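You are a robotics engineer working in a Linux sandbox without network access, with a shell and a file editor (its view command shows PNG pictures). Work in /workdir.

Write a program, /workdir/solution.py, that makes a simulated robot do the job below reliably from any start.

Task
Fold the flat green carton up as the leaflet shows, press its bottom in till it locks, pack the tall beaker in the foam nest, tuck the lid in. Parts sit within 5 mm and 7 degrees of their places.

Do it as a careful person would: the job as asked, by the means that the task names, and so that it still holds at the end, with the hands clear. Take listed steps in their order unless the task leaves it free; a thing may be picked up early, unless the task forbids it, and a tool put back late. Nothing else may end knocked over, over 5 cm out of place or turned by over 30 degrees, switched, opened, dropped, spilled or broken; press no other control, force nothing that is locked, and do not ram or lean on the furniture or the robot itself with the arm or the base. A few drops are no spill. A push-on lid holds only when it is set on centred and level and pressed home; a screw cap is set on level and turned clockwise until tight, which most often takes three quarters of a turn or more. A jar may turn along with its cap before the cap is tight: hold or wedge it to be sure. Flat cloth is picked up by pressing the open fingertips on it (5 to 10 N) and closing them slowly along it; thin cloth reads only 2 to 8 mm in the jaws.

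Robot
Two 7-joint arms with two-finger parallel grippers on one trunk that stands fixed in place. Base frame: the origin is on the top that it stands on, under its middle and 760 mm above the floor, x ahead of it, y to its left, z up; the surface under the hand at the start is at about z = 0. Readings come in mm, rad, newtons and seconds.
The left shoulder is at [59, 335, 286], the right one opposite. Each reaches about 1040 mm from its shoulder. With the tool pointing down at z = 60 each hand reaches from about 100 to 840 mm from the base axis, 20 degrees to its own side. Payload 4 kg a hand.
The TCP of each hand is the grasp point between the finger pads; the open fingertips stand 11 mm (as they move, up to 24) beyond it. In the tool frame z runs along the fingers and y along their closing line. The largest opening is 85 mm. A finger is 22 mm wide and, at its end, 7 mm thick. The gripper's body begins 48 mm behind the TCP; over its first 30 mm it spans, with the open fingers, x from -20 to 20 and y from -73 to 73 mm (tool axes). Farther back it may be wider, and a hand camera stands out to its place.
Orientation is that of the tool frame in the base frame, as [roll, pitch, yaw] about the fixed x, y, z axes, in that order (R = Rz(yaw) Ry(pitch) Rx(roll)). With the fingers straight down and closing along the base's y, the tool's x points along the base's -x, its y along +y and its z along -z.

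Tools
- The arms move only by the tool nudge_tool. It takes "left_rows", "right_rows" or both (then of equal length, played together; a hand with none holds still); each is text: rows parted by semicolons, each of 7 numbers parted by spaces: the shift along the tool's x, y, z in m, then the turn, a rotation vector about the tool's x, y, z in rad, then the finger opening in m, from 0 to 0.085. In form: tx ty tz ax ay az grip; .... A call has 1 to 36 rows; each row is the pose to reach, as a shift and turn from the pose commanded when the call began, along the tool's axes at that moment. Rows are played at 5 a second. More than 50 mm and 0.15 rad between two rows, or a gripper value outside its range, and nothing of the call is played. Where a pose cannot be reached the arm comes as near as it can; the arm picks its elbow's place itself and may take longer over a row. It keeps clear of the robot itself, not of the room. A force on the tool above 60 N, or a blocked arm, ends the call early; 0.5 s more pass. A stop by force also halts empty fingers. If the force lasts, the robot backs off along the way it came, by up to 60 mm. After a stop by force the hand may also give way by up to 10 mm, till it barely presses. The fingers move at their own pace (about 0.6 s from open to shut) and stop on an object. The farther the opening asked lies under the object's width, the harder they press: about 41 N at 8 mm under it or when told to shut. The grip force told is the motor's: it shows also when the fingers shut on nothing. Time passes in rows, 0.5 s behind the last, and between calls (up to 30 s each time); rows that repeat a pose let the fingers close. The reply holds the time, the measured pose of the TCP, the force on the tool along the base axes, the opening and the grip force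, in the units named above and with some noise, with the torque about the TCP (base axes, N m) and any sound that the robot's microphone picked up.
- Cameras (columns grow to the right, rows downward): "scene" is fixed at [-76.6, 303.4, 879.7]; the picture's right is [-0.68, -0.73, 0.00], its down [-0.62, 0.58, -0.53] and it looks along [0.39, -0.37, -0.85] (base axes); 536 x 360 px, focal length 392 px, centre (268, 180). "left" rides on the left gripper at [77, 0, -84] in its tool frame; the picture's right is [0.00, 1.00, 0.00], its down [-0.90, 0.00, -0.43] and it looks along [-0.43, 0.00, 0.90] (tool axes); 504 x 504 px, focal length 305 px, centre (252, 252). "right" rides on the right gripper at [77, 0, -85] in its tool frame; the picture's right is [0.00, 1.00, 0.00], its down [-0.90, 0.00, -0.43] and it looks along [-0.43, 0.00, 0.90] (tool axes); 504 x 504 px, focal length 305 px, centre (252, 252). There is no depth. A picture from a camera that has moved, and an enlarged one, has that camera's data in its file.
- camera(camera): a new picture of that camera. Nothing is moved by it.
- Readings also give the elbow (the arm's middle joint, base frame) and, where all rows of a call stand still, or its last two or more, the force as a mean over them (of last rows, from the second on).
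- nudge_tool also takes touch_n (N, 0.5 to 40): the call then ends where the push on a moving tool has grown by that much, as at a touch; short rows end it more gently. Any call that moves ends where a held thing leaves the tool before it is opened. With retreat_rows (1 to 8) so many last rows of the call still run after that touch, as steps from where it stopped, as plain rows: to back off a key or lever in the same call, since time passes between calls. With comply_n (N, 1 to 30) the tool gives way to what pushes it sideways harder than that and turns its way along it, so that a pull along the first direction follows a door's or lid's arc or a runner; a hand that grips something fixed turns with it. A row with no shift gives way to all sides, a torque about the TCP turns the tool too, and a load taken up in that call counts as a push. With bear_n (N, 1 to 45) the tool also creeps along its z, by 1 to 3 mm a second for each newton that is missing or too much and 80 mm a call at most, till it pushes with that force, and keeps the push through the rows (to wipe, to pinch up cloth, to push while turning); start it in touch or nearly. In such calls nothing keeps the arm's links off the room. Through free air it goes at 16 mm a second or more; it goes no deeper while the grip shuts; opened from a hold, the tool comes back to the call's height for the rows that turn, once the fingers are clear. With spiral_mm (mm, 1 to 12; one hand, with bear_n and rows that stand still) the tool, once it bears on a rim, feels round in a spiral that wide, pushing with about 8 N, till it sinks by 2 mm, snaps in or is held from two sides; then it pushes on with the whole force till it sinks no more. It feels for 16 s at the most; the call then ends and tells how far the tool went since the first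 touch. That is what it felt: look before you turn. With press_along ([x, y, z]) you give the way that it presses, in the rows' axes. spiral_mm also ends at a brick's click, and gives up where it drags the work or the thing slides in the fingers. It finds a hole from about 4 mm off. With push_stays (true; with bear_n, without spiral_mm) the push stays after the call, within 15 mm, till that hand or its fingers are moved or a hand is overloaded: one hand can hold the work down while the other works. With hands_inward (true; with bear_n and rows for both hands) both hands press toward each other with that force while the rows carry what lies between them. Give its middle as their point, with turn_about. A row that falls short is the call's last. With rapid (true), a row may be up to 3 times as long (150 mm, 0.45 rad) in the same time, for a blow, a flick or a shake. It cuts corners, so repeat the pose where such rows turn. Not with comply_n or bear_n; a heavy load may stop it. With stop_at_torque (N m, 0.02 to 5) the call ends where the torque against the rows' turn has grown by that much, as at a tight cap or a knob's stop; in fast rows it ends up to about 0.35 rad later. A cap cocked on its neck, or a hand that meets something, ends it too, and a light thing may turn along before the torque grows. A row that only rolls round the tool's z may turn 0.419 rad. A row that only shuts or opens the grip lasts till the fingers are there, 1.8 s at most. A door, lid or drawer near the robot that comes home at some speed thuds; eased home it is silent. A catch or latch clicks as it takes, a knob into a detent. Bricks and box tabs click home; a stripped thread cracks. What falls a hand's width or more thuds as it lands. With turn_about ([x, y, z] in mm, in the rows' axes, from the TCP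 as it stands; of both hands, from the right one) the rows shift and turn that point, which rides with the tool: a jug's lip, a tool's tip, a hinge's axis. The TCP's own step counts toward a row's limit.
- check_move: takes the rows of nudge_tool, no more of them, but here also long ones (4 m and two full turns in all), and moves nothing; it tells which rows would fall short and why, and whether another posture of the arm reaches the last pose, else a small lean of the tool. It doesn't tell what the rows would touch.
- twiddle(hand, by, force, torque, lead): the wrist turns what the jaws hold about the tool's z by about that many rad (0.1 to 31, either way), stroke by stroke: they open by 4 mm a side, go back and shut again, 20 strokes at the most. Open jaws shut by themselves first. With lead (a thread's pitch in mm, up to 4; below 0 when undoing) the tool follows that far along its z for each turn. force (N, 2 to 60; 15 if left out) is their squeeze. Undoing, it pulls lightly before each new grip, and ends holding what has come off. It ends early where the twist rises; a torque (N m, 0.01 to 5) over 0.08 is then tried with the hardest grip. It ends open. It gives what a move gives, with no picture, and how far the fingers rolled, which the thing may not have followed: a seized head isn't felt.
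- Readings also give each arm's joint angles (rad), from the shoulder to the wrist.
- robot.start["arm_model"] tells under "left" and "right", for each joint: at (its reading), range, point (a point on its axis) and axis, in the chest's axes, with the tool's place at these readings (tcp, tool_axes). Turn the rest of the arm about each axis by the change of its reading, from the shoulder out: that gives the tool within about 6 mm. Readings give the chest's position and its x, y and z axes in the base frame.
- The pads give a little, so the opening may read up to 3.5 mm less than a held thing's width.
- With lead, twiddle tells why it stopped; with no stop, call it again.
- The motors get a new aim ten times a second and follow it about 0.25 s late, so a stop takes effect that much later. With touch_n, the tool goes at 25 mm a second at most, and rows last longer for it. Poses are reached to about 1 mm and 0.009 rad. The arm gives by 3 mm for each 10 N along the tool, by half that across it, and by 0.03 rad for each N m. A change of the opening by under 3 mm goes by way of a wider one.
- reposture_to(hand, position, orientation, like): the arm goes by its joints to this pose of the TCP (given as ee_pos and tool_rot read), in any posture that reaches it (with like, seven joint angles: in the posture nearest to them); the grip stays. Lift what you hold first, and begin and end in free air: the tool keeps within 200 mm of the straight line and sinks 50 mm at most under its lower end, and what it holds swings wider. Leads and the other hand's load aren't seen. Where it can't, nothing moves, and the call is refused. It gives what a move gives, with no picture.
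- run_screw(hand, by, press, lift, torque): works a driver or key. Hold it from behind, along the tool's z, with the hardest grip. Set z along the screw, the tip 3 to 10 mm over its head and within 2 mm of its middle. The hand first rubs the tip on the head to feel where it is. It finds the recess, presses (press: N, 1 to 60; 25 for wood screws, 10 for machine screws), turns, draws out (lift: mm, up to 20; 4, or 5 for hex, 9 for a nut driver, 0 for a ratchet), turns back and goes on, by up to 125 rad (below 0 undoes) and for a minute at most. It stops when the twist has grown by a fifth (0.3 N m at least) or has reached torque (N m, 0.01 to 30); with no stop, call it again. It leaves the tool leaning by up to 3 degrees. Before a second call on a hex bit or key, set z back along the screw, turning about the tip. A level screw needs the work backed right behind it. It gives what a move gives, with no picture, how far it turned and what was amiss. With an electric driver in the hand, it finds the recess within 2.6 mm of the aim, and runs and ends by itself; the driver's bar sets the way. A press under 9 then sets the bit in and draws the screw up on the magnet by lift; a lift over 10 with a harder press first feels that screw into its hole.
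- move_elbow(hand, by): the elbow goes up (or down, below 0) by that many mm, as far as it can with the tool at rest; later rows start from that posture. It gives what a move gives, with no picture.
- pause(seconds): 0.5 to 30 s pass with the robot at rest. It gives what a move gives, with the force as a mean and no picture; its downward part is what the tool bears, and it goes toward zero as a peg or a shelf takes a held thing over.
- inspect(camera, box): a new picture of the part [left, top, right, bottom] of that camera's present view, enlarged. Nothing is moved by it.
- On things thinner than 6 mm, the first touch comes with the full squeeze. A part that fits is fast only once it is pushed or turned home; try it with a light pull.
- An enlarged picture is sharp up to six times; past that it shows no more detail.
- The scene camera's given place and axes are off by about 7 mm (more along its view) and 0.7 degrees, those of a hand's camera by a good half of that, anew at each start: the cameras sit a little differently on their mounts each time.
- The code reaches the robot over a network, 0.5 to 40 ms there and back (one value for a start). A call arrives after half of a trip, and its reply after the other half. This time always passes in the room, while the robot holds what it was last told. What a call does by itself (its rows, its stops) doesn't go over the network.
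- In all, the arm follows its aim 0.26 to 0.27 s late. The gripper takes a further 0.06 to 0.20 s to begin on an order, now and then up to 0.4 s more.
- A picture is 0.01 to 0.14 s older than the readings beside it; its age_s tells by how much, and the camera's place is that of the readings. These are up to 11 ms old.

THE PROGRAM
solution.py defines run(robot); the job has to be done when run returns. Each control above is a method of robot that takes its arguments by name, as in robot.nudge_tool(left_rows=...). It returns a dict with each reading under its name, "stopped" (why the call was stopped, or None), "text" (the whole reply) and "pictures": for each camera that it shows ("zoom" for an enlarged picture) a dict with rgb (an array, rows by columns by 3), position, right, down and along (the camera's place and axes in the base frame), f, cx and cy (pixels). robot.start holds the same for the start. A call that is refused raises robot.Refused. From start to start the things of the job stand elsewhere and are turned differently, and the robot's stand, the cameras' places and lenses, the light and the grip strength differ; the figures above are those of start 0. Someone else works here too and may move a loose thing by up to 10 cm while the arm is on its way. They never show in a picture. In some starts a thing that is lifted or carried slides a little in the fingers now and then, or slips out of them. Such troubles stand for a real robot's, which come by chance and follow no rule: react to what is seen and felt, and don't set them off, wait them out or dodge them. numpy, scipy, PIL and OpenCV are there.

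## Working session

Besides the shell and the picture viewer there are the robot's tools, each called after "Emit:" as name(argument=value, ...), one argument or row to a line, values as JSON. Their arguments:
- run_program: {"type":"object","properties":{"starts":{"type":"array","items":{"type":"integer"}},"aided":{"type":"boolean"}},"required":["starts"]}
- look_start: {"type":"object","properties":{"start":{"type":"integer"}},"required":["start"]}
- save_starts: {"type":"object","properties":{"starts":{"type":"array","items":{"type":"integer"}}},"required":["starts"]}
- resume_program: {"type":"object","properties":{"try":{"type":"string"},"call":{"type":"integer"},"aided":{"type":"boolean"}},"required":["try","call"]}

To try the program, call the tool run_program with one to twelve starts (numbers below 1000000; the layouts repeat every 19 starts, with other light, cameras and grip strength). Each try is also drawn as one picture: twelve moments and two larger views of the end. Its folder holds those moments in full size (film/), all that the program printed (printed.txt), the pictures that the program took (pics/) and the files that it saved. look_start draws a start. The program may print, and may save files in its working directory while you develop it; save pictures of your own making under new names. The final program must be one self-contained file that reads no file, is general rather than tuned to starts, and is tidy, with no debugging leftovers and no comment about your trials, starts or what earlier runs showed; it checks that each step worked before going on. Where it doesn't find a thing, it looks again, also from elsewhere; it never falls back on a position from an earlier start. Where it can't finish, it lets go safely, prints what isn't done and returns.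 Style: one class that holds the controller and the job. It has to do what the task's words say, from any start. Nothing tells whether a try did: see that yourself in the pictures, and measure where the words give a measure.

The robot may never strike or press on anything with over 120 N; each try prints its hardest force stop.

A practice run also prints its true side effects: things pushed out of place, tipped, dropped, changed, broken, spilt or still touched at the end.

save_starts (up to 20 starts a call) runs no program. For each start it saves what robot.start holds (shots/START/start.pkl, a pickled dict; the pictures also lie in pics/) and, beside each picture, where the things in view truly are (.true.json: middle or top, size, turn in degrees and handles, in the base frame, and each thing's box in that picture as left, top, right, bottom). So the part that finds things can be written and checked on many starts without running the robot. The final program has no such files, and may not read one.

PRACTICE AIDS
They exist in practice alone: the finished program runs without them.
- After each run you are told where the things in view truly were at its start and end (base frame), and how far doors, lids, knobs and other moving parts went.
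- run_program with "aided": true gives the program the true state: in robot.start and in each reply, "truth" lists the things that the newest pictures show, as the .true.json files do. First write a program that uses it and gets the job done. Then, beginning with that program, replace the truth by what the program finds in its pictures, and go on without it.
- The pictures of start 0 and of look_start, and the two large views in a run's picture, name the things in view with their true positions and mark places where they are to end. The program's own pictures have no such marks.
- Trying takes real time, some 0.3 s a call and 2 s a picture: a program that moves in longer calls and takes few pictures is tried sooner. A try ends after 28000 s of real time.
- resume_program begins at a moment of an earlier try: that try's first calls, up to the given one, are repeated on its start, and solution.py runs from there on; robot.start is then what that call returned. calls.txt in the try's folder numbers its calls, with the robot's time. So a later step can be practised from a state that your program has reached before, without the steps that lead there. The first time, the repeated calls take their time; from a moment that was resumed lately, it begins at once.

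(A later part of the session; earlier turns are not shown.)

```bash
cd /workdir; wc -l src/*.py; ls runs | tail -20
```

```text
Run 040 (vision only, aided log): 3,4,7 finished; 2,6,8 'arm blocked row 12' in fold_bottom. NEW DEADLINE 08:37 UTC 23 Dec
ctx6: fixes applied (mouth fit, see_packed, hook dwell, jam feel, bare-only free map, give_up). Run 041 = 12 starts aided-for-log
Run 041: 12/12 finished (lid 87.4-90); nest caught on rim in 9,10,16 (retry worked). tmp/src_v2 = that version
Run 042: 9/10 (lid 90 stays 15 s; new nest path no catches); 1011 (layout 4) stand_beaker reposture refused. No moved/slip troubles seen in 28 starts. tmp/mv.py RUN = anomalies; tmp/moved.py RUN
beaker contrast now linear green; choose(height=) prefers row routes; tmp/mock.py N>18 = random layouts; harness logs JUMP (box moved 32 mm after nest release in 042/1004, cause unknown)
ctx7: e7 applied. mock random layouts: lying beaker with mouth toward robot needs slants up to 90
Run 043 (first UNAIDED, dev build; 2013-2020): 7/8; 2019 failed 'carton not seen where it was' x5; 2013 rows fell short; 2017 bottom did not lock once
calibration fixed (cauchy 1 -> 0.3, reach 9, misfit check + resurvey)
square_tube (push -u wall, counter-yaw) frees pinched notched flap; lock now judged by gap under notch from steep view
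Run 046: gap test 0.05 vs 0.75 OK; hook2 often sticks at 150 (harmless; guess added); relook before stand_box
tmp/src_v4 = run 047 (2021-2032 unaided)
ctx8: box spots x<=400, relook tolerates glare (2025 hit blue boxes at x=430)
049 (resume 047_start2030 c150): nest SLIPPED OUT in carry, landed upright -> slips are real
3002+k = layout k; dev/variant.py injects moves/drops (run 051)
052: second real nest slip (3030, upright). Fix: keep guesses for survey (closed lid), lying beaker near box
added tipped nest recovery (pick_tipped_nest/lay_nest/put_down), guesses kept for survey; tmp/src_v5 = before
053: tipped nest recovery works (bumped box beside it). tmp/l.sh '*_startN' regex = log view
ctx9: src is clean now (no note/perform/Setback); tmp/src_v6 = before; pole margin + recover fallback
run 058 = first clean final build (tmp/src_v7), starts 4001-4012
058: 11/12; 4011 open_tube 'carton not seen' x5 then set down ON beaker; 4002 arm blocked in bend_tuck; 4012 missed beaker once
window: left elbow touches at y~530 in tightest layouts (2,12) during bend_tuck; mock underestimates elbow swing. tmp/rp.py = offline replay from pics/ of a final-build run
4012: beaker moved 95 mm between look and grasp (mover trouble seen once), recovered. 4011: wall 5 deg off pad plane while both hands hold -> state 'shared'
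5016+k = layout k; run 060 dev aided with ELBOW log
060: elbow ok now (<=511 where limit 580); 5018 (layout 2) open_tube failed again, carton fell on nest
  172 src/00_head.py
  288 src/10_motion.py
  157 src/20_sight.py
  157 src/25_fit.py
  142 src/27_see.py
  552 src/30_job.py
   88 src/40_run.py
    4 src/99_run.py
 1560 total
058_start4004
058_start4005
058_start4006
058_start4007
058_start4008
058_start4009
058_start4010
058_start4011
058_start4012
059_start4002
059_start4011
059_start4012
060_start5018
060_start5021
060_start5022
060_start5025
060_start5026
060_start5028
060_start5032
061_start5018
```

```bash
cd /workdir; cat src/30_job.py
```

```text
    # ------------------------------------------------------------------ the flat carton

    def survey(self):
        """Looks over the table with both hands from four sides each, from other places each time."""
        loaded = any(self.holding.values())
        offset = np.array([(0, 0, 0), (-50, 70, 0), (40, -70, 0)])[(self.tries['survey'] - 1) % 3] + 40 * Z * loaded
        targets, views, loads = {'left': offset + (360, 270, 0), 'right': offset + (350, -80, 0)}, [], []
        outward = {'left': 1, 'right': -1}
        wound = {hand: -outward[hand] * np.sign(self.joints(hand)[6]) for hand in HANDS}
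        for yaw, ahead, aside, distance in ((115, 0, 0, 385), (70, 18, 0, 340), (25, 0, 0, 400), (-20, 0, 15, 350)):
            poses = {hand: shift(targets[hand]) @ spin([-aside * outward[hand], ahead, 0]) @ shift(Z * distance)
                     @ downward(heading(targets[hand] - self.shoulder(hand)) + yaw * wound[hand]) for hand in HANDS}
            if not views:
                for hand in HANDS:
                    self.travel(hand, poses[hand], None if self.holding[hand] else 85, height=360)
            self.play({hand: [pose] for hand, pose in poses.items()})
            for hand in HANDS:
                self.raise_elbow(hand)
            self.reading = self.robot.pause(seconds=0.5)
            views += [self.look(hand) for hand in HANDS]
            loads += [self.load(hand) for hand in HANDS]
        for hand, own in zip(HANDS, (views[::2], views[1::2])):
            if hand not in self.table_colour:
                self.balance(own)
            if self.misfit[hand] > 0.25 and not loaded:
                self.calibrate([self.develop(view) for view in own])
        if max(self.misfit.values()) > 0.35 and self.tries['survey'] < 3:
            raise RuntimeError('the pictures do not fit together')
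        missing = self.find_things([self.develop(view, load) for view, load in zip(views, loads)])
        self.free = self.free_table(views)
        if self.standing():
            self.travel('right', self.PARK['right'])
            if not loaded:
                self.inspect_box(*self.guesses)
        for kind in missing:
            if not self.standing():
                raise RuntimeError('the %s is not seen on the table' % kind)
            self.see_packed(kind, trusted=kind == self.released)
        self.surveyed = True

    @staticmethod
    def leg_grip(pose, side, tilt):
        """The hand on the edges of the notched flap's inner leg, its fingertips just over the table."""
        spot = carried(pose, (-40.2, -119.5 + 0.2 * max(0, tilt), 0))
        return (shift(spot[:2], 1.4 + 11 * sin(abs(tilt))) @ spin(Z * heading(pose[:3, 0])) @ spin(X * tilt)
                @ aimed(-Z, side * X) @ shift(-24 * Z))

    def plan_pick(self, ways):
        """The grip on the flat carton and which of these ways it should be slid before."""
        pose, options = self.carton.pose, []
        rim = carried(pose, [np.r_[a + (b - a) * part, 0] for a, b in zip(self.FOOTPRINT, np.roll(self.FOOTPRINT, 1, 0))
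                             for part in (0, 1 / 3, 2 / 3)])
        for way in ways:
            length = np.linalg.norm(way)
            swept = self.room(self.free, rim + np.linspace(0, 1, 9)[:, None, None] * way)
            crowding = np.maximum(0, np.minimum(swept[0], 12) - swept).max(0).sum()
            for side, tilt in itertools.product((1, -1), (0, -8, 8, -15, 15, -22, 22)):
                cost = 30 * (length > 0) + 0.3 * length + 5 * crowding + 0.1 * tilt ** 2 + 15 * (side < 0)
                options.append((cost, shift(way) @ self.leg_grip(pose, side, tilt), (way, side, tilt)))
        return self.choose('left', options, 48)[1]

    def slide_carton(self, way):
        """Slides the flat carton with two fingertips pressed on it."""
        pose, options = self.carton.pose, []
        for spot, yaw, lean in itertools.product(((-45, 0), (-100, 0), (-100, 70), (0, 0)), range(0, 360, 45),
                                                 (0, 12, 24)):
            middle = carried(pose, (*spot, 0)) * [1, 1, 0]
            tool = shift(middle) @ downward(yaw) @ spin(Y * lean) @ shift(-tip_reach(60) * Z)
            if self.in_reach('left', shift(way) @ tool):
                options.append((lean + 0.3 * np.hypot(spot[0] + 45, spot[1]), tool, None))
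        tool, _ = self.choose('left', options, 60, height=200)
        self.travel('left', shift(Z * 25) @ tool, 60, height=200)
        if not self.feel('left', shift(-2 * Z) @ tool, limit=4, speed=3):
            raise RuntimeError('the fingertips did not meet the carton')
        self.move('left', shift(way) @ self.aim['left'], speed=10, bear_n=5,
                  press_along=(-tool[2, :3]).tolist())
        self.settle()
        self.move('left', shift(Z * 120) @ self.aim['left'])
        self.carton.pose = shift(way) @ pose

    def inspect_flat(self):
        """Looks at the flat carton from above and measures where it lies."""
        middle = carried(self.carton.pose, (-45, 0, 0))
        options = [(abs(lean) + 0.1 * angle_between(downward(yaw)[:3, 0], self.aim['left'][:3, 0]),
                    self.viewpoint(middle, spin(Y * lean)[:3, :3] @ -Z, downward(yaw)[:3, 1], 380), None)
                   for yaw in range(0, 360, 45) for lean in (0, 15, 30)]
        self.travel('left', self.choose('left', options, 85, height=200)[0], 85, height=200)
        self.see_carton([self.look('left')], 'lying')

    def grasp(self, hand, kind):
        self.move(hand, *[self.WIDTHS[kind][0]] * 3)
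        self.holding[hand] = kind
        if not self.holds(hand):
            raise RuntimeError('the fingers did not get the %s' % kind)

    def holds(self, hand):
        """Whether the hand still has what it took. The carton's wall is too thin to be felt, so it is looked for."""
        if hand == 'right' and self.holding[hand] == 'carton':
            return (self.look(hand).evidence['carton'] > 0).mean() > 0.035
        _, least, most = self.WIDTHS[self.holding[hand]]
        return least < self.opening(hand) < most

    def pick_carton(self):
        self.travel('right', self.AIR @ shift(-30, 200, 110) @ spin(X * 45) @ aimed(-Y, Z), 70)
        ways = [np.array([x, y, 0.]) for x in range(-90, 240, 15) for y in range(-90, 91, 30)]
        for attempt in range(4):
            way, side, tilt = self.plan_pick(ways if attempt < 3 else [np.zeros(3)])
            if not way.any():
                break
            self.slide_carton(way)
            self.inspect_flat()
        self.travel('left', shift(Z * 70) @ self.leg_grip(self.carton.pose, side, tilt), 48, height=200)
        self.settle()
        self.see_carton([self.look('left')], 'lying')
        grip = self.leg_grip(self.carton.pose, side, tilt)
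        self.arrive('left', shift(Z * 14) @ grip, speed=20)
        if self.feel('left', shift(Z * 0.5) @ grip, limit=5):
            raise RuntimeError('the fingers met something over the table')
        self.grasp('left', 'carton')
        held = inverse(self.carton.pose) @ self.aim['left']
        self.move('left', shift(Z * 60) @ self.aim['left'], speed=15)
        self.move('left', self.lifted('left', grip, 415), speed=35)
        goal = self.AIR @ shift(-60 * Y) @ spin(9 * X) @ shift(60 * Y) @ held
        self.raise_elbow('left')
        self.travel('left', placed((390, 110, 420), self.AIR @ held), lead=0.4)
        self.move('left', goal, turn=5)
        self.carton.pose = self.AIR.copy()
        self.carton.angles.update(tube=10, notched=9)

    # ------------------------------------------------------------------ the tube and its bottom

    def entry(self, across, depth, level, pitch, opening):
        """The right hand with the tip of its lower pad so deep in the tube's open end."""
        return (self.carton.pose @ shift(across, 60 - depth, level) @ spin(X * pitch)
                @ aimed(-Y, Z) @ shift(0, opening / 2, -tip_reach(opening)), opening)

    def open_tube(self):
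        """The right hand pries the tube open with a finger, slides it into the corner, which squares it, and grips."""
        self.travel('right', *self.entry(-30, -85, 90, 16, 70), height=480)
        self.settle()
        views = [self.look('right')]
        self.move('right', self.entry(-30, -70, 25, 16, 70), speed=25)
        self.settle()
        self.see_carton(views + [self.look('right')], 'lifted', *(dict(tube=angle) for angle in (10, 40, 70)))
        self.move('right', self.entry(-30, -35, 20, 35, 36), speed=20)
        self.arrive('right', self.entry(-30, -10, 3, 35, 36)[0], speed=10)
        self.move('right', self.entry(-30, 0, -5, 35, 36), self.entry(-30, 26, -21, 35, 36), speed=5)
        self.move('right', *(self.entry(-30, 32 * cos(pitch), -2.5 - 32 * sin(pitch), pitch, 8 + 40 * sin(pitch))
                             for pitch in (28, 21, 14, 7, 0)), speed=5, turn=3.6)
        self.move('right', self.entry(-30, 60, -2.5, 0, 6), self.entry(30, 60, -2.5, 0, 6), speed=7)
        self.move('right', self.entry(38, 60, -2, 0, 5), speed=3)
        self.feel('right', self.entry(45.5, 60, -2, 0, 5), limit=3, speed=1.5)
        self.move('right', 0, 0, 0)
        self.see_carton([self.look(hand) for hand in HANDS], 'shared', dict(tube=89, dust1=-15), dict(tube=20))
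        if self.carton.angles['tube'] < 75:
            self.carton.angles.update(dust1=0)
            raise RuntimeError('the tube did not open')
        self.holding.update(left=None, right='carton')
        self.move('left', 44, 44)
        self.move('left', shift(0, 55, 35) @ self.aim['left'], speed=20)
        self.carton.angles.update(notched=3)

    def poke(self, across, out, level):
        """The left hand's shut fingers pointing at the bottom, their tip so far out of it."""
        return self.carton.pose @ shift(across, -60 - out - 23.5, level) @ aimed(Y, X)

    def check_bottom(self, *guesses):
        """Measures the held carton from its bottom end and turns it back if it has moved in the grip."""
        views = [self.look('right')]
        for pose in (self.poke(0, 115, -70), self.poke(0, 85, 35) @ spin(Y * -38)):
            self.move('left', (pose, 0), speed=30)
            self.settle()
            views.append(self.look('left'))
        self.see_carton(views, 'held', *guesses)
        self.see_lock(views[-1])
        self.move('left', self.poke(0, 115, 10), speed=30)
        if np.linalg.norm(turn_of(inverse(self.AIR) @ self.carton.pose)) > 5:
            self.move('right', self.AIR @ inverse(self.carton.pose) @ self.aim['right'], speed=10, turn=3)
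            self.carton.pose = self.AIR.copy()

    def fold_notched(self):
        """Pushes the notched flap into the tube in line with the right hand's grip, then creases it from its middle."""
        arc = [self.poke(36 * np.clip((135 - angle) / 30, 0, 1), radius * cos(angle), 11 - radius * sin(angle))
               for angle in range(0, 136, 15) for radius in [38 if angle < 110 else 32]]
        self.move('left', self.poke(36, 115, 22), self.poke(36, 46, 22), speed=30)
        self.move('left', *arc[:6])
        self.move('left', *arc[6:8], speed=4)
        self.move('left', *arc[8:], arc[-1], arc[-1], speed=10)
        self.move('left', self.poke(0, 0, -40), self.poke(0, 80, -40), speed=20)

    def fold_hook(self, side):
        arc = [self.poke(side * (59 - 32 * sin(angle) - 14 * np.clip(angle / 60 - 1, 0, 1)), 32 * cos(angle), -76)
               for angle in range(0, 166, 15)]
        self.move('left', self.poke(side * 72, 78, -76), self.poke(side * 72, 32, -76), speed=25)
        self.move('left', *arc, arc[-1], arc[-1], speed=8)
        self.reading = self.robot.pause(seconds=5)
        self.move('left', arc[-3], arc[-5], self.poke(side * 18, 78, -76), speed=20)

    def press_tongue(self, depth):
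        """Folds the tongue over the hooked flaps and presses the bottom in until the tab slips under the notch.

        A rub to the side squares the tube, whose walls may pinch the notched flap.
        Tells whether the tongue got past the hooked flaps."""
        arc = [self.poke(12, 48 * cos(angle), 48 * sin(angle) - 108) for angle in range(0, 91, 10)]
        self.move('left', self.poke(12, 85, -118), self.poke(12, 48, -118), speed=25)
        if self.feel('left', *arc[:5], limit=8, speed=4):
            self.move('left', self.poke(12, 85, -118), speed=15)
            return False
        self.move('left', *arc[5:], speed=8)
        self.feel('left', self.poke(12, -depth, -60), limit=12, speed=3)
        self.move('left', *(shift(self.carton.pose[:3, 0] * aside) @ self.aim['left'] for aside in (4, 0)), speed=0.8)
        self.move('left', self.poke(12, 40, -60), speed=15)
        return True

    def square_tube(self):
        """Turns the carton back in the right hand's grip, so that the finger inside holds the tube square again."""
        turned = turn_of(inverse(self.carton.pose) @ self.aim['right'] @ inverse(aimed(-Y, Z)))[2]
        self.move('left', self.poke(-76, 70, -20), self.poke(-76, -12, -20), speed=20)
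        self.feel('left', self.poke(np.clip(turned, 1, 5) - 60, -12, -20), limit=7, speed=2)
        self.move('left', self.poke(-76, -12, -20), self.poke(-76, 70, -20), speed=20)

    def fold_bottom(self):
        """Folds the four flaps in the leaflet's order, each until it is seen to stay."""
        self.travel('left', self.poke(0, 130, 0), 0)
        self.check_bottom()
        presses, passed = [24, 24, 22, 20, 18], True
        for _ in range(10):
            folds = self.carton.angles
            if folds['tongue'] > 80:
                return
            slack = [side for side, name in ((1, 'hook1'), (-1, 'hook2')) if folds[name] < (74 if passed else 180)]
            if folds['notched'] < 65:
                self.fold_notched()
                self.check_bottom(*(dict(notched=angle) for angle in (40, 96, 165)))
            elif slack and folds['tongue'] < 25:
                for side in slack:
                    self.fold_hook(side)
                passed = True
                self.check_bottom(*(dict(notched=notched, hook1=one, hook2=other)
                                    for notched, one, other in ((95, 90, 90), (120, 90, 150), (95, 40, 90), (95, 90, 40))))
            elif presses:
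                if passed and folds['tongue'] > 25:
                    self.square_tube()
                    self.check_bottom()
                passed = self.press_tongue(presses.pop())
                self.check_bottom(dict(notched=100, hook1=84, hook2=84, tongue=60 if passed else 10),
                                  dict(notched=91, hook1=91, hook2=91, tongue=91))
        if self.carton.angles['tongue'] <= 80:
            raise RuntimeError('the bottom did not lock')

    def box_spots(self, spots):
        """Looks at the table once more and gives each spot a cost as a place for the box."""
        self.travel('left', self.viewpoint(np.array([385, 185, 0]), (0, -0.35, -1), downward(90)[:3, 1], 440), 85)
        self.settle()
< truncated lines 256-280 >
...['right']
        lean = spin(unit(np.cross(Z, self.shoulder('right') - free[:3, 3])) * 14)
        self.move('right', free, 50, placed(free[:3, 3] + 30 * Z, lean @ free), placed(free[:3, 3] + 95 * Z, lean @ free),
                  placed(free[:3, 3] + 170 * Z, lean @ lean @ free), speed=15, turn=5)
        self.travel('right', self.PARK['right'], 85, height=380)
        self.carton.angles.update(tube=90, notched=90, hook1=90, hook2=90, tongue=90, dust1=-8)
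        self.inspect_box()

    # ------------------------------------------------------------------ packing

    def box(self, across, front, up, turn=None):
        """A pose over the standing box, from the middle of its rim. The fingers point down and close front to back."""
        return self.carton.pose @ shift(across, 60.5 + up, front - 49) @ (aimed(-Y, -Z) if turn is None else turn)

    def inspect_box(self, *guesses):
        """Looks into the standing box from its front."""
        pose = self.carton.pose
        self.travel('left', self.viewpoint(self.box(0, 0, 0)[:3, 3], pose[:3, :3] @ [0, -1, -0.5],
                                           downward(heading(pose[:3, 2]))[:3, 1], 300), 85)
        self.settle()
        view = self.look('left')
        self.see_carton([view], 'standing', *guesses)
        return view

    def overlook(self, turn):
        """Looks straight down into the box past what the left hand holds, with the tool turned this way."""
        self.travel('left', placed((*self.box(0, 0, 0)[:2, 3], 430), turn) @ shift(-self.MOUNT[:3, 3]), height=340)
        self.settle()
        return self.look('left')

    def flare_flaps(self):
        """Bends both dust flaps outward at once by opening the hand between them."""
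        turn = aimed(-Y, -X)
        self.travel('left', self.box(0, 10, 120, turn), 40)
        self.move('left', self.box(0, 10, -8, turn), speed=25)
        self.move('left', 55, 65, 75, 85, 85)
        self.reading = self.robot.pause(seconds=3)
        self.move('left', 40, 40, self.box(0, 10, 130, turn), speed=25)
        self.inspect_box(dict(dust1=-16, dust2=-16))

    def nest_grip(self, side, roll, lean):
        return self.nest @ shift(0, side * 37.2, 8) @ spin(Y * lean) @ aimed(-Z, -Y * side * roll) @ shift(-23 * Z)

    def pick_nest(self):
        """Takes the nest by its wall, one finger in the hole."""
        options = [(abs(way[2]) * 2, self.nest_grip(*way), way)
                   for way in itertools.product((1, -1), (1,), (0, -10, 10, -20, 20, -30, 30))]
        grip, way = self.choose('left', options, 42, ignore=('nest',), height=self.CRUISE)
        self.travel('left', shift(Z * 110) @ grip, 42)
        self.settle()
        self.see_nest([self.look('left')])
        grip = self.nest_grip(*way)
        self.arrive('left', shift(Z * 30) @ grip, speed=25)
        if self.feel('left', grip, limit=5):
            raise RuntimeError('a finger landed on the nest')
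        self.grasp('left', 'nest')
        self.held = inverse(self.aim['left']) @ self.nest @ spin(Z * (90 - 90 * way[0]))
        self.held[1, 3] = np.copysign(37.2, self.held[1, 3])
        self.move('left', shift(Z * 40) @ self.aim['left'], speed=15)

    def pick_tipped_nest(self):
        """Takes a nest that has fallen on a side across its thickness."""
        def grip(roll, lean):
            return shift(self.nest[:3, 3]) @ aimed(-Z, self.nest[:3, 2] * roll) @ spin(Y * lean) @ shift(-45 * Z)

        options = [(abs(way[1]), grip(*way), way) for way in itertools.product((1, -1), (0, -15, 15, -30, 30))]
        pose, way = self.choose('left', options, 72, ignore=('nest',), height=self.CRUISE)
        self.travel('left', pose @ shift(-130 * Z), 72)
        self.settle()
        self.see_nest([self.look('left')])
        self.move('left', grip(*way) @ shift(-45 * Z), speed=20)
        if self.feel('left', grip(*way), limit=4):
            raise RuntimeError('a finger landed on the nest')
        self.grasp('left', 'tipped nest')
        self.held = inverse(self.aim['left']) @ self.nest

    def lay_nest(self):
        """Sets the tipped nest on an edge, leaning so far that it falls on its back when it is let go."""
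        edge = unit(np.cross(Z, self.held[:3, 2])) @ self.held[:3, :3]
        self.nest = self.put_down('left', shift(54 * Z) @ spin(-40 * edge))
        self.surveyed = False

    def insert_nest(self):
        """Lowers the nest into the box, its front edge first, as far as the fingers go and lets it slide down."""
        def over(front, up, tilt):
            return self.box(0, front, up, spin(X * tilt) @ aimed(Y, Z)) @ inverse(self.held)

        view = self.overlook(over(0, 0, 0))
        self.nest = self.aim['left'] @ self.held
        self.see_nest([view], held=True)
        self.held = inverse(self.aim['left']) @ self.nest
        self.see_carton([self.develop(view, self.load('left'))], 'standing')
        self.move('left', over(25, 160, 6), over(12, 75, 6), speed=20)
        self.arrive('left', over(12, 47, 6), speed=10)
        self.move('left', over(12, 35, 6), over(-0.5, 34, 6), speed=5)
        self.feel('left', over(-0.5, 24.5, 6), over(3.5, 23.5, 6), over(3, 14, 6), over(0.5, 4, 2), over(0, -8, 0), limit=4, speed=3)
        self.nest = self.aim['left'] @ self.held
        if self.nest[2, 3] > 122:
            raise RuntimeError('the nest caught on the rim')
        self.holding['left'], self.released = None, 'nest'
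        self.move('left', 40, 40, 40)
        self.move('left', shift(Z * 120) @ self.aim['left'], speed=25)
        self.see_packed('nest')

    def beaker_grip(self, yaw):
        return shift(self.beaker[:2, 3], self.beaker[2, 3] + 43) @ downward(yaw)

    def takes_upright(self, spot):
        """Whether the left hand can take a beaker that stands on this spot from above."""
        return all(self.in_reach('left', shift(spot[:2], height) @ downward(0)) for height in (70, 270))

    def tipped_grip(self, slant, roll):
        """Across the tipped beaker, the tool so many degrees from its axis."""
        axis = self.beaker[:3, 2]
        across = unit(np.cross(axis, Z + 1e-3 * X))
        return (shift(carried(self.beaker, 10 * Z)) @ spin(across * slant) @ aimed(-axis, across * roll)
                @ shift(-10 * Z))

    def pick_tipped_beaker(self):
        """Takes a beaker that is tipped, or too far off for the left hand, from its side.

        The nearer hand tries first, then they take turns."""
        hand = HANDS[(int(self.beaker[1, 3] < -20) + self.tries['pick_tipped_beaker'] - 1) % 2]
        self.travel(HANDS[hand == 'left'], self.PARK[HANDS[hand == 'left']], 85)
        options = [(abs(slant - 45) + 3 * max(0, slant - 60) + 15 * (roll < 0), self.tipped_grip(slant, roll), (slant, roll))
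                   for slant in (30, 40, 50, 60, 70, 80, 90) for roll in (1, -1)]
        grip, way = self.choose(hand, options, 85, ignore=('beaker',), height=self.CRUISE)
        self.travel(hand, grip @ shift(-110 * Z), 85)
        self.settle()
        self.see_beaker([self.look(hand)], 'aslant')
        grip = self.tipped_grip(*way)
        self.arrive(hand, grip @ shift(-55 * Z), speed=20)
        if self.feel(hand, grip, limit=5):
            raise RuntimeError('a finger met something beside the beaker')
        self.grasp(hand, 'tipped beaker')
        self.held = inverse(self.aim[hand]) @ self.beaker
        self.move(hand, shift(Z * 20) @ self.aim[hand] @ shift(-20 * Z), speed=10)

    def put_down(self, hand, stance):
        """Lets go of a thing on a free spot that the left hand reaches. The stance is its pose over that spot."""
        spots, room = self.free_spots()
        costs = -2 * np.minimum(room, 70) + 0.05 * np.linalg.norm(spots - [300, 0, 0], axis=1)
        places = [(costs[k], shift(spots[k]) @ spin(Z * yaw) @ stance @ inverse(self.held), None)
                  for k in [k for k in np.argsort(costs) if self.takes_upright(spots[k])][:40] for yaw in range(0, 360, 30)]
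        options = [option for option in places if self.in_reach(hand, shift(Z * 30) @ option[1] @ shift(-80 * Z))]
        place, _ = self.choose(hand, options, 85, ignore=self.holding[hand].split(), height=260)
        self.travel(hand, shift(Z * 25) @ place, height=260)
        self.settle()
        self.feel(hand, shift(-16 * Z) @ place, limit=3, speed=3)
        pose, self.holding[hand] = self.aim[hand] @ self.held, None
        self.move(hand, 85, 85, 85)
        self.move(hand, self.aim[hand] @ shift(-75 * Z), speed=20)
        return pose

    def stand_beaker(self):
        hand = HANDS[bool(self.holding['right'])]
        self.beaker = self.put_down(hand, shift(54 * Z))
        self.settle()
        self.see_beaker([self.look(hand)], 'aslant')
        if hand == 'right':
            self.travel(hand, self.PARK[hand])

    def pick_beaker(self):
        options = [(0.05 * angle_between(downward(yaw)[:3, 0], Y), self.beaker_grip(yaw), yaw) for yaw in range(0, 360, 30)]
        grip, yaw = self.choose('left', options, 80, ignore=('beaker',), height=self.CRUISE)
        self.travel('left', shift(Z * 110) @ grip, 80)
        self.settle()
        self.beaker = shift(self.beaker[:3, 3])
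        self.see_beaker([self.look('left')], 'upright')
        grip = self.beaker_grip(yaw)
        self.arrive('left', shift(Z * 25) @ grip, speed=25)
        if self.feel('left', grip, limit=4):
            raise RuntimeError('a finger landed on the beaker')
        self.grasp('left', 'beaker')
        self.held = inverse(self.aim['left']) @ self.beaker
        self.held[1, 3] = 0
        self.move('left', shift(Z * 30) @ self.aim['left'], speed=15)

    def insert_beaker(self):
        """Lowers the beaker into the nest until it stands on the floor of the hole."""
        turn = downward(heading(self.carton.pose[:3, 2]) - 45)
        view = self.overlook(turn)
        self.beaker = self.aim['left'] @ self.held
        self.see_beaker([view], 'held')
        self.held = inverse(self.aim['left']) @ self.beaker
        self.see_carton([self.develop(view, self.load('left'))], 'standing')
        foot = carried(self.held, -46 * Z)

        def over(height, front=0):
            return placed((*self.box(0, front, 0)[:2, 3], height), turn) @ shift(-foot)

        self.move('left', over(255, 25), over(170, 14), over(75, 14), speed=20)
        self.arrive('left', over(62), speed=10)
        touched = self.feel('left', over(2), limit=5)
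        if not touched or carried(self.aim['left'], foot)[2] > 28:
            raise RuntimeError('the beaker did not come to stand in the nest')
        self.holding['left'], self.released = None, 'beaker'
        self.move('left', 66, 66, 66)
        self.move('left', shift(Z * 140) @ self.aim['left'], speed=20)
        self.see_packed('beaker')

    # ------------------------------------------------------------------ the lid

    def at_crease(self, lid, tool, out, opening, aside=0):
        """Fingertips so far from the tuck's crease; lid and tool rise by these angles from the box's front."""
        def towards(angle):
            return Z * cos(angle) + Y * sin(angle)

        spot = towards(lid) * 98 + towards(tool) * (out + tip_reach(opening)) + towards(tool + 90) * aside
        return self.box(0, -49, 0, shift(spot) @ aimed(-towards(tool), towards(tool + 90))), opening

    def bend_tuck(self):
        """Pinches the tuck and swings the lid back under it, which bends it far enough to be squeezed."""
        lid = 90 - self.carton.angles['lid']
        tool = lid - self.carton.angles['tuck']
        self.travel('left', *self.at_crease(lid, tool, 45, 36), height=260)
        self.move('left', self.at_crease(lid, tool, 11, 36), speed=10)
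        self.move('left', 0, 0, 0)
        for parts in np.linspace(0, 1, 12).reshape(3, 4):
            self.move('left', *(self.at_crease(lid + (150 - lid) * part, tool * (1 - part), 11, 0) for part in parts), speed=15)
            self.raise_elbow('left')
        self.reading = self.robot.pause(seconds=5)
        self.move('left', self.at_crease(140, 15, 11, 0), self.at_crease(128, 32, 11, 0), speed=10)
        self.move('left', self.at_crease(128, 32, 11, 30), self.at_crease(128, 32, 70, 30), speed=15)
        self.inspect_box(dict(lid=-35, tuck=84), dict(lid=-30, tuck=0), {})

    def squeeze_tuck(self):
        """Brings the lid upright and rolls the bent tuck flat against it, so that it stays folded beyond square."""
        def claw(lid, down, opening, middle=8.5):
            return self.at_crease(lid, lid, -down, opening, -middle)

        lid = 90 - self.carton.angles['lid']
        self.travel('left', *claw(lid, -35, 42))
        self.move('left', claw(lid, 10, 42), speed=12)
        self.move('left', 30, *(claw(angle, 10, 30) for angle in np.linspace(lid, 89.5, 5)), speed=10)
        for step in ((10, 23), (10, 16), (21, 16), (24, 11, 5), (26, 5, 2), (26, 0, 1), (26, 0, 1)):
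            self.play({'left': [claw(89.5, *step)] * 3}, speed=3)
        doubled = 1.8 < self.opening('left') < 6
        self.move('left', claw(90, 26, 20, 6), claw(94, 24, 50, 14), claw(100, 18, 50, 14), claw(100, -40, 50, 14), speed=12)
        self.carton.pose = self.carton.pose @ shift(4 * Z)
        self.inspect_box(dict(lid=-6, tuck=99 if doubled else 84), dict(lid=-30), dict(lid=-6, tuck=99 if doubled else 0))
        self.creased = doubled

    def fold_dust_flaps(self):
        for side, name in ((1, 'dust1'), (-1, 'dust2')):
            if self.carton.angles[name] < 35:
                self.fold_dust_flap(side)
        self.inspect_box(*(dict(dust1=one, dust2=other) for one, other in ((53, 53), (53, 0), (0, 53))))

    def fold_dust_flap(self, side):
        turn = aimed(-Y, -X)
        arc = [self.box(side * (60 - 30 * sin(angle) - 14 * np.clip(angle / 40 - 1.5, 0, 1)), 15,
                        30 * cos(angle) + 23.5, turn) for angle in (0, 20, 40, 60, 80, 95, 108, 108)]
        self.move('left', (self.box(side * 82, 15, 100, turn), 0), self.box(side * 82, 15, 54, turn), speed=25)
        self.move('left', *arc, speed=12)
        self.move('left', self.box(side * 15, 15, 100, turn), speed=25)

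    def close_lid(self):
        """Pushes the lid over until the tuck has gone in behind the front wall."""
        lid = 90 - self.carton.angles['lid']

        def push(angle):
            return self.box(0, 75 * cos(angle) - 49 - 7 - 14 * sin(angle) ** 2, 75 * sin(angle) + 24.5)

        behind = push(lid + 12)
        self.travel('left', shift(Z * 70) @ behind, 0, height=290)
        self.move('left', *(push(angle) for angle in np.arange(lid + 12, 15, -10)), speed=15)
        self.feel('left', push(10), push(-7), limit=6, speed=2)
        self.reading = self.robot.pause(seconds=4)
        self.move('left', shift(Z * 80) @ self.aim['left'], speed=20)
        self.inspect_box(dict(lid=89, tuck=96, dust1=89, dust2=89), dict(lid=72, tuck=80, dust1=75, dust2=75),
                         dict(lid=46, tuck=70, dust1=58, dust2=58))
        self.creased = False
```

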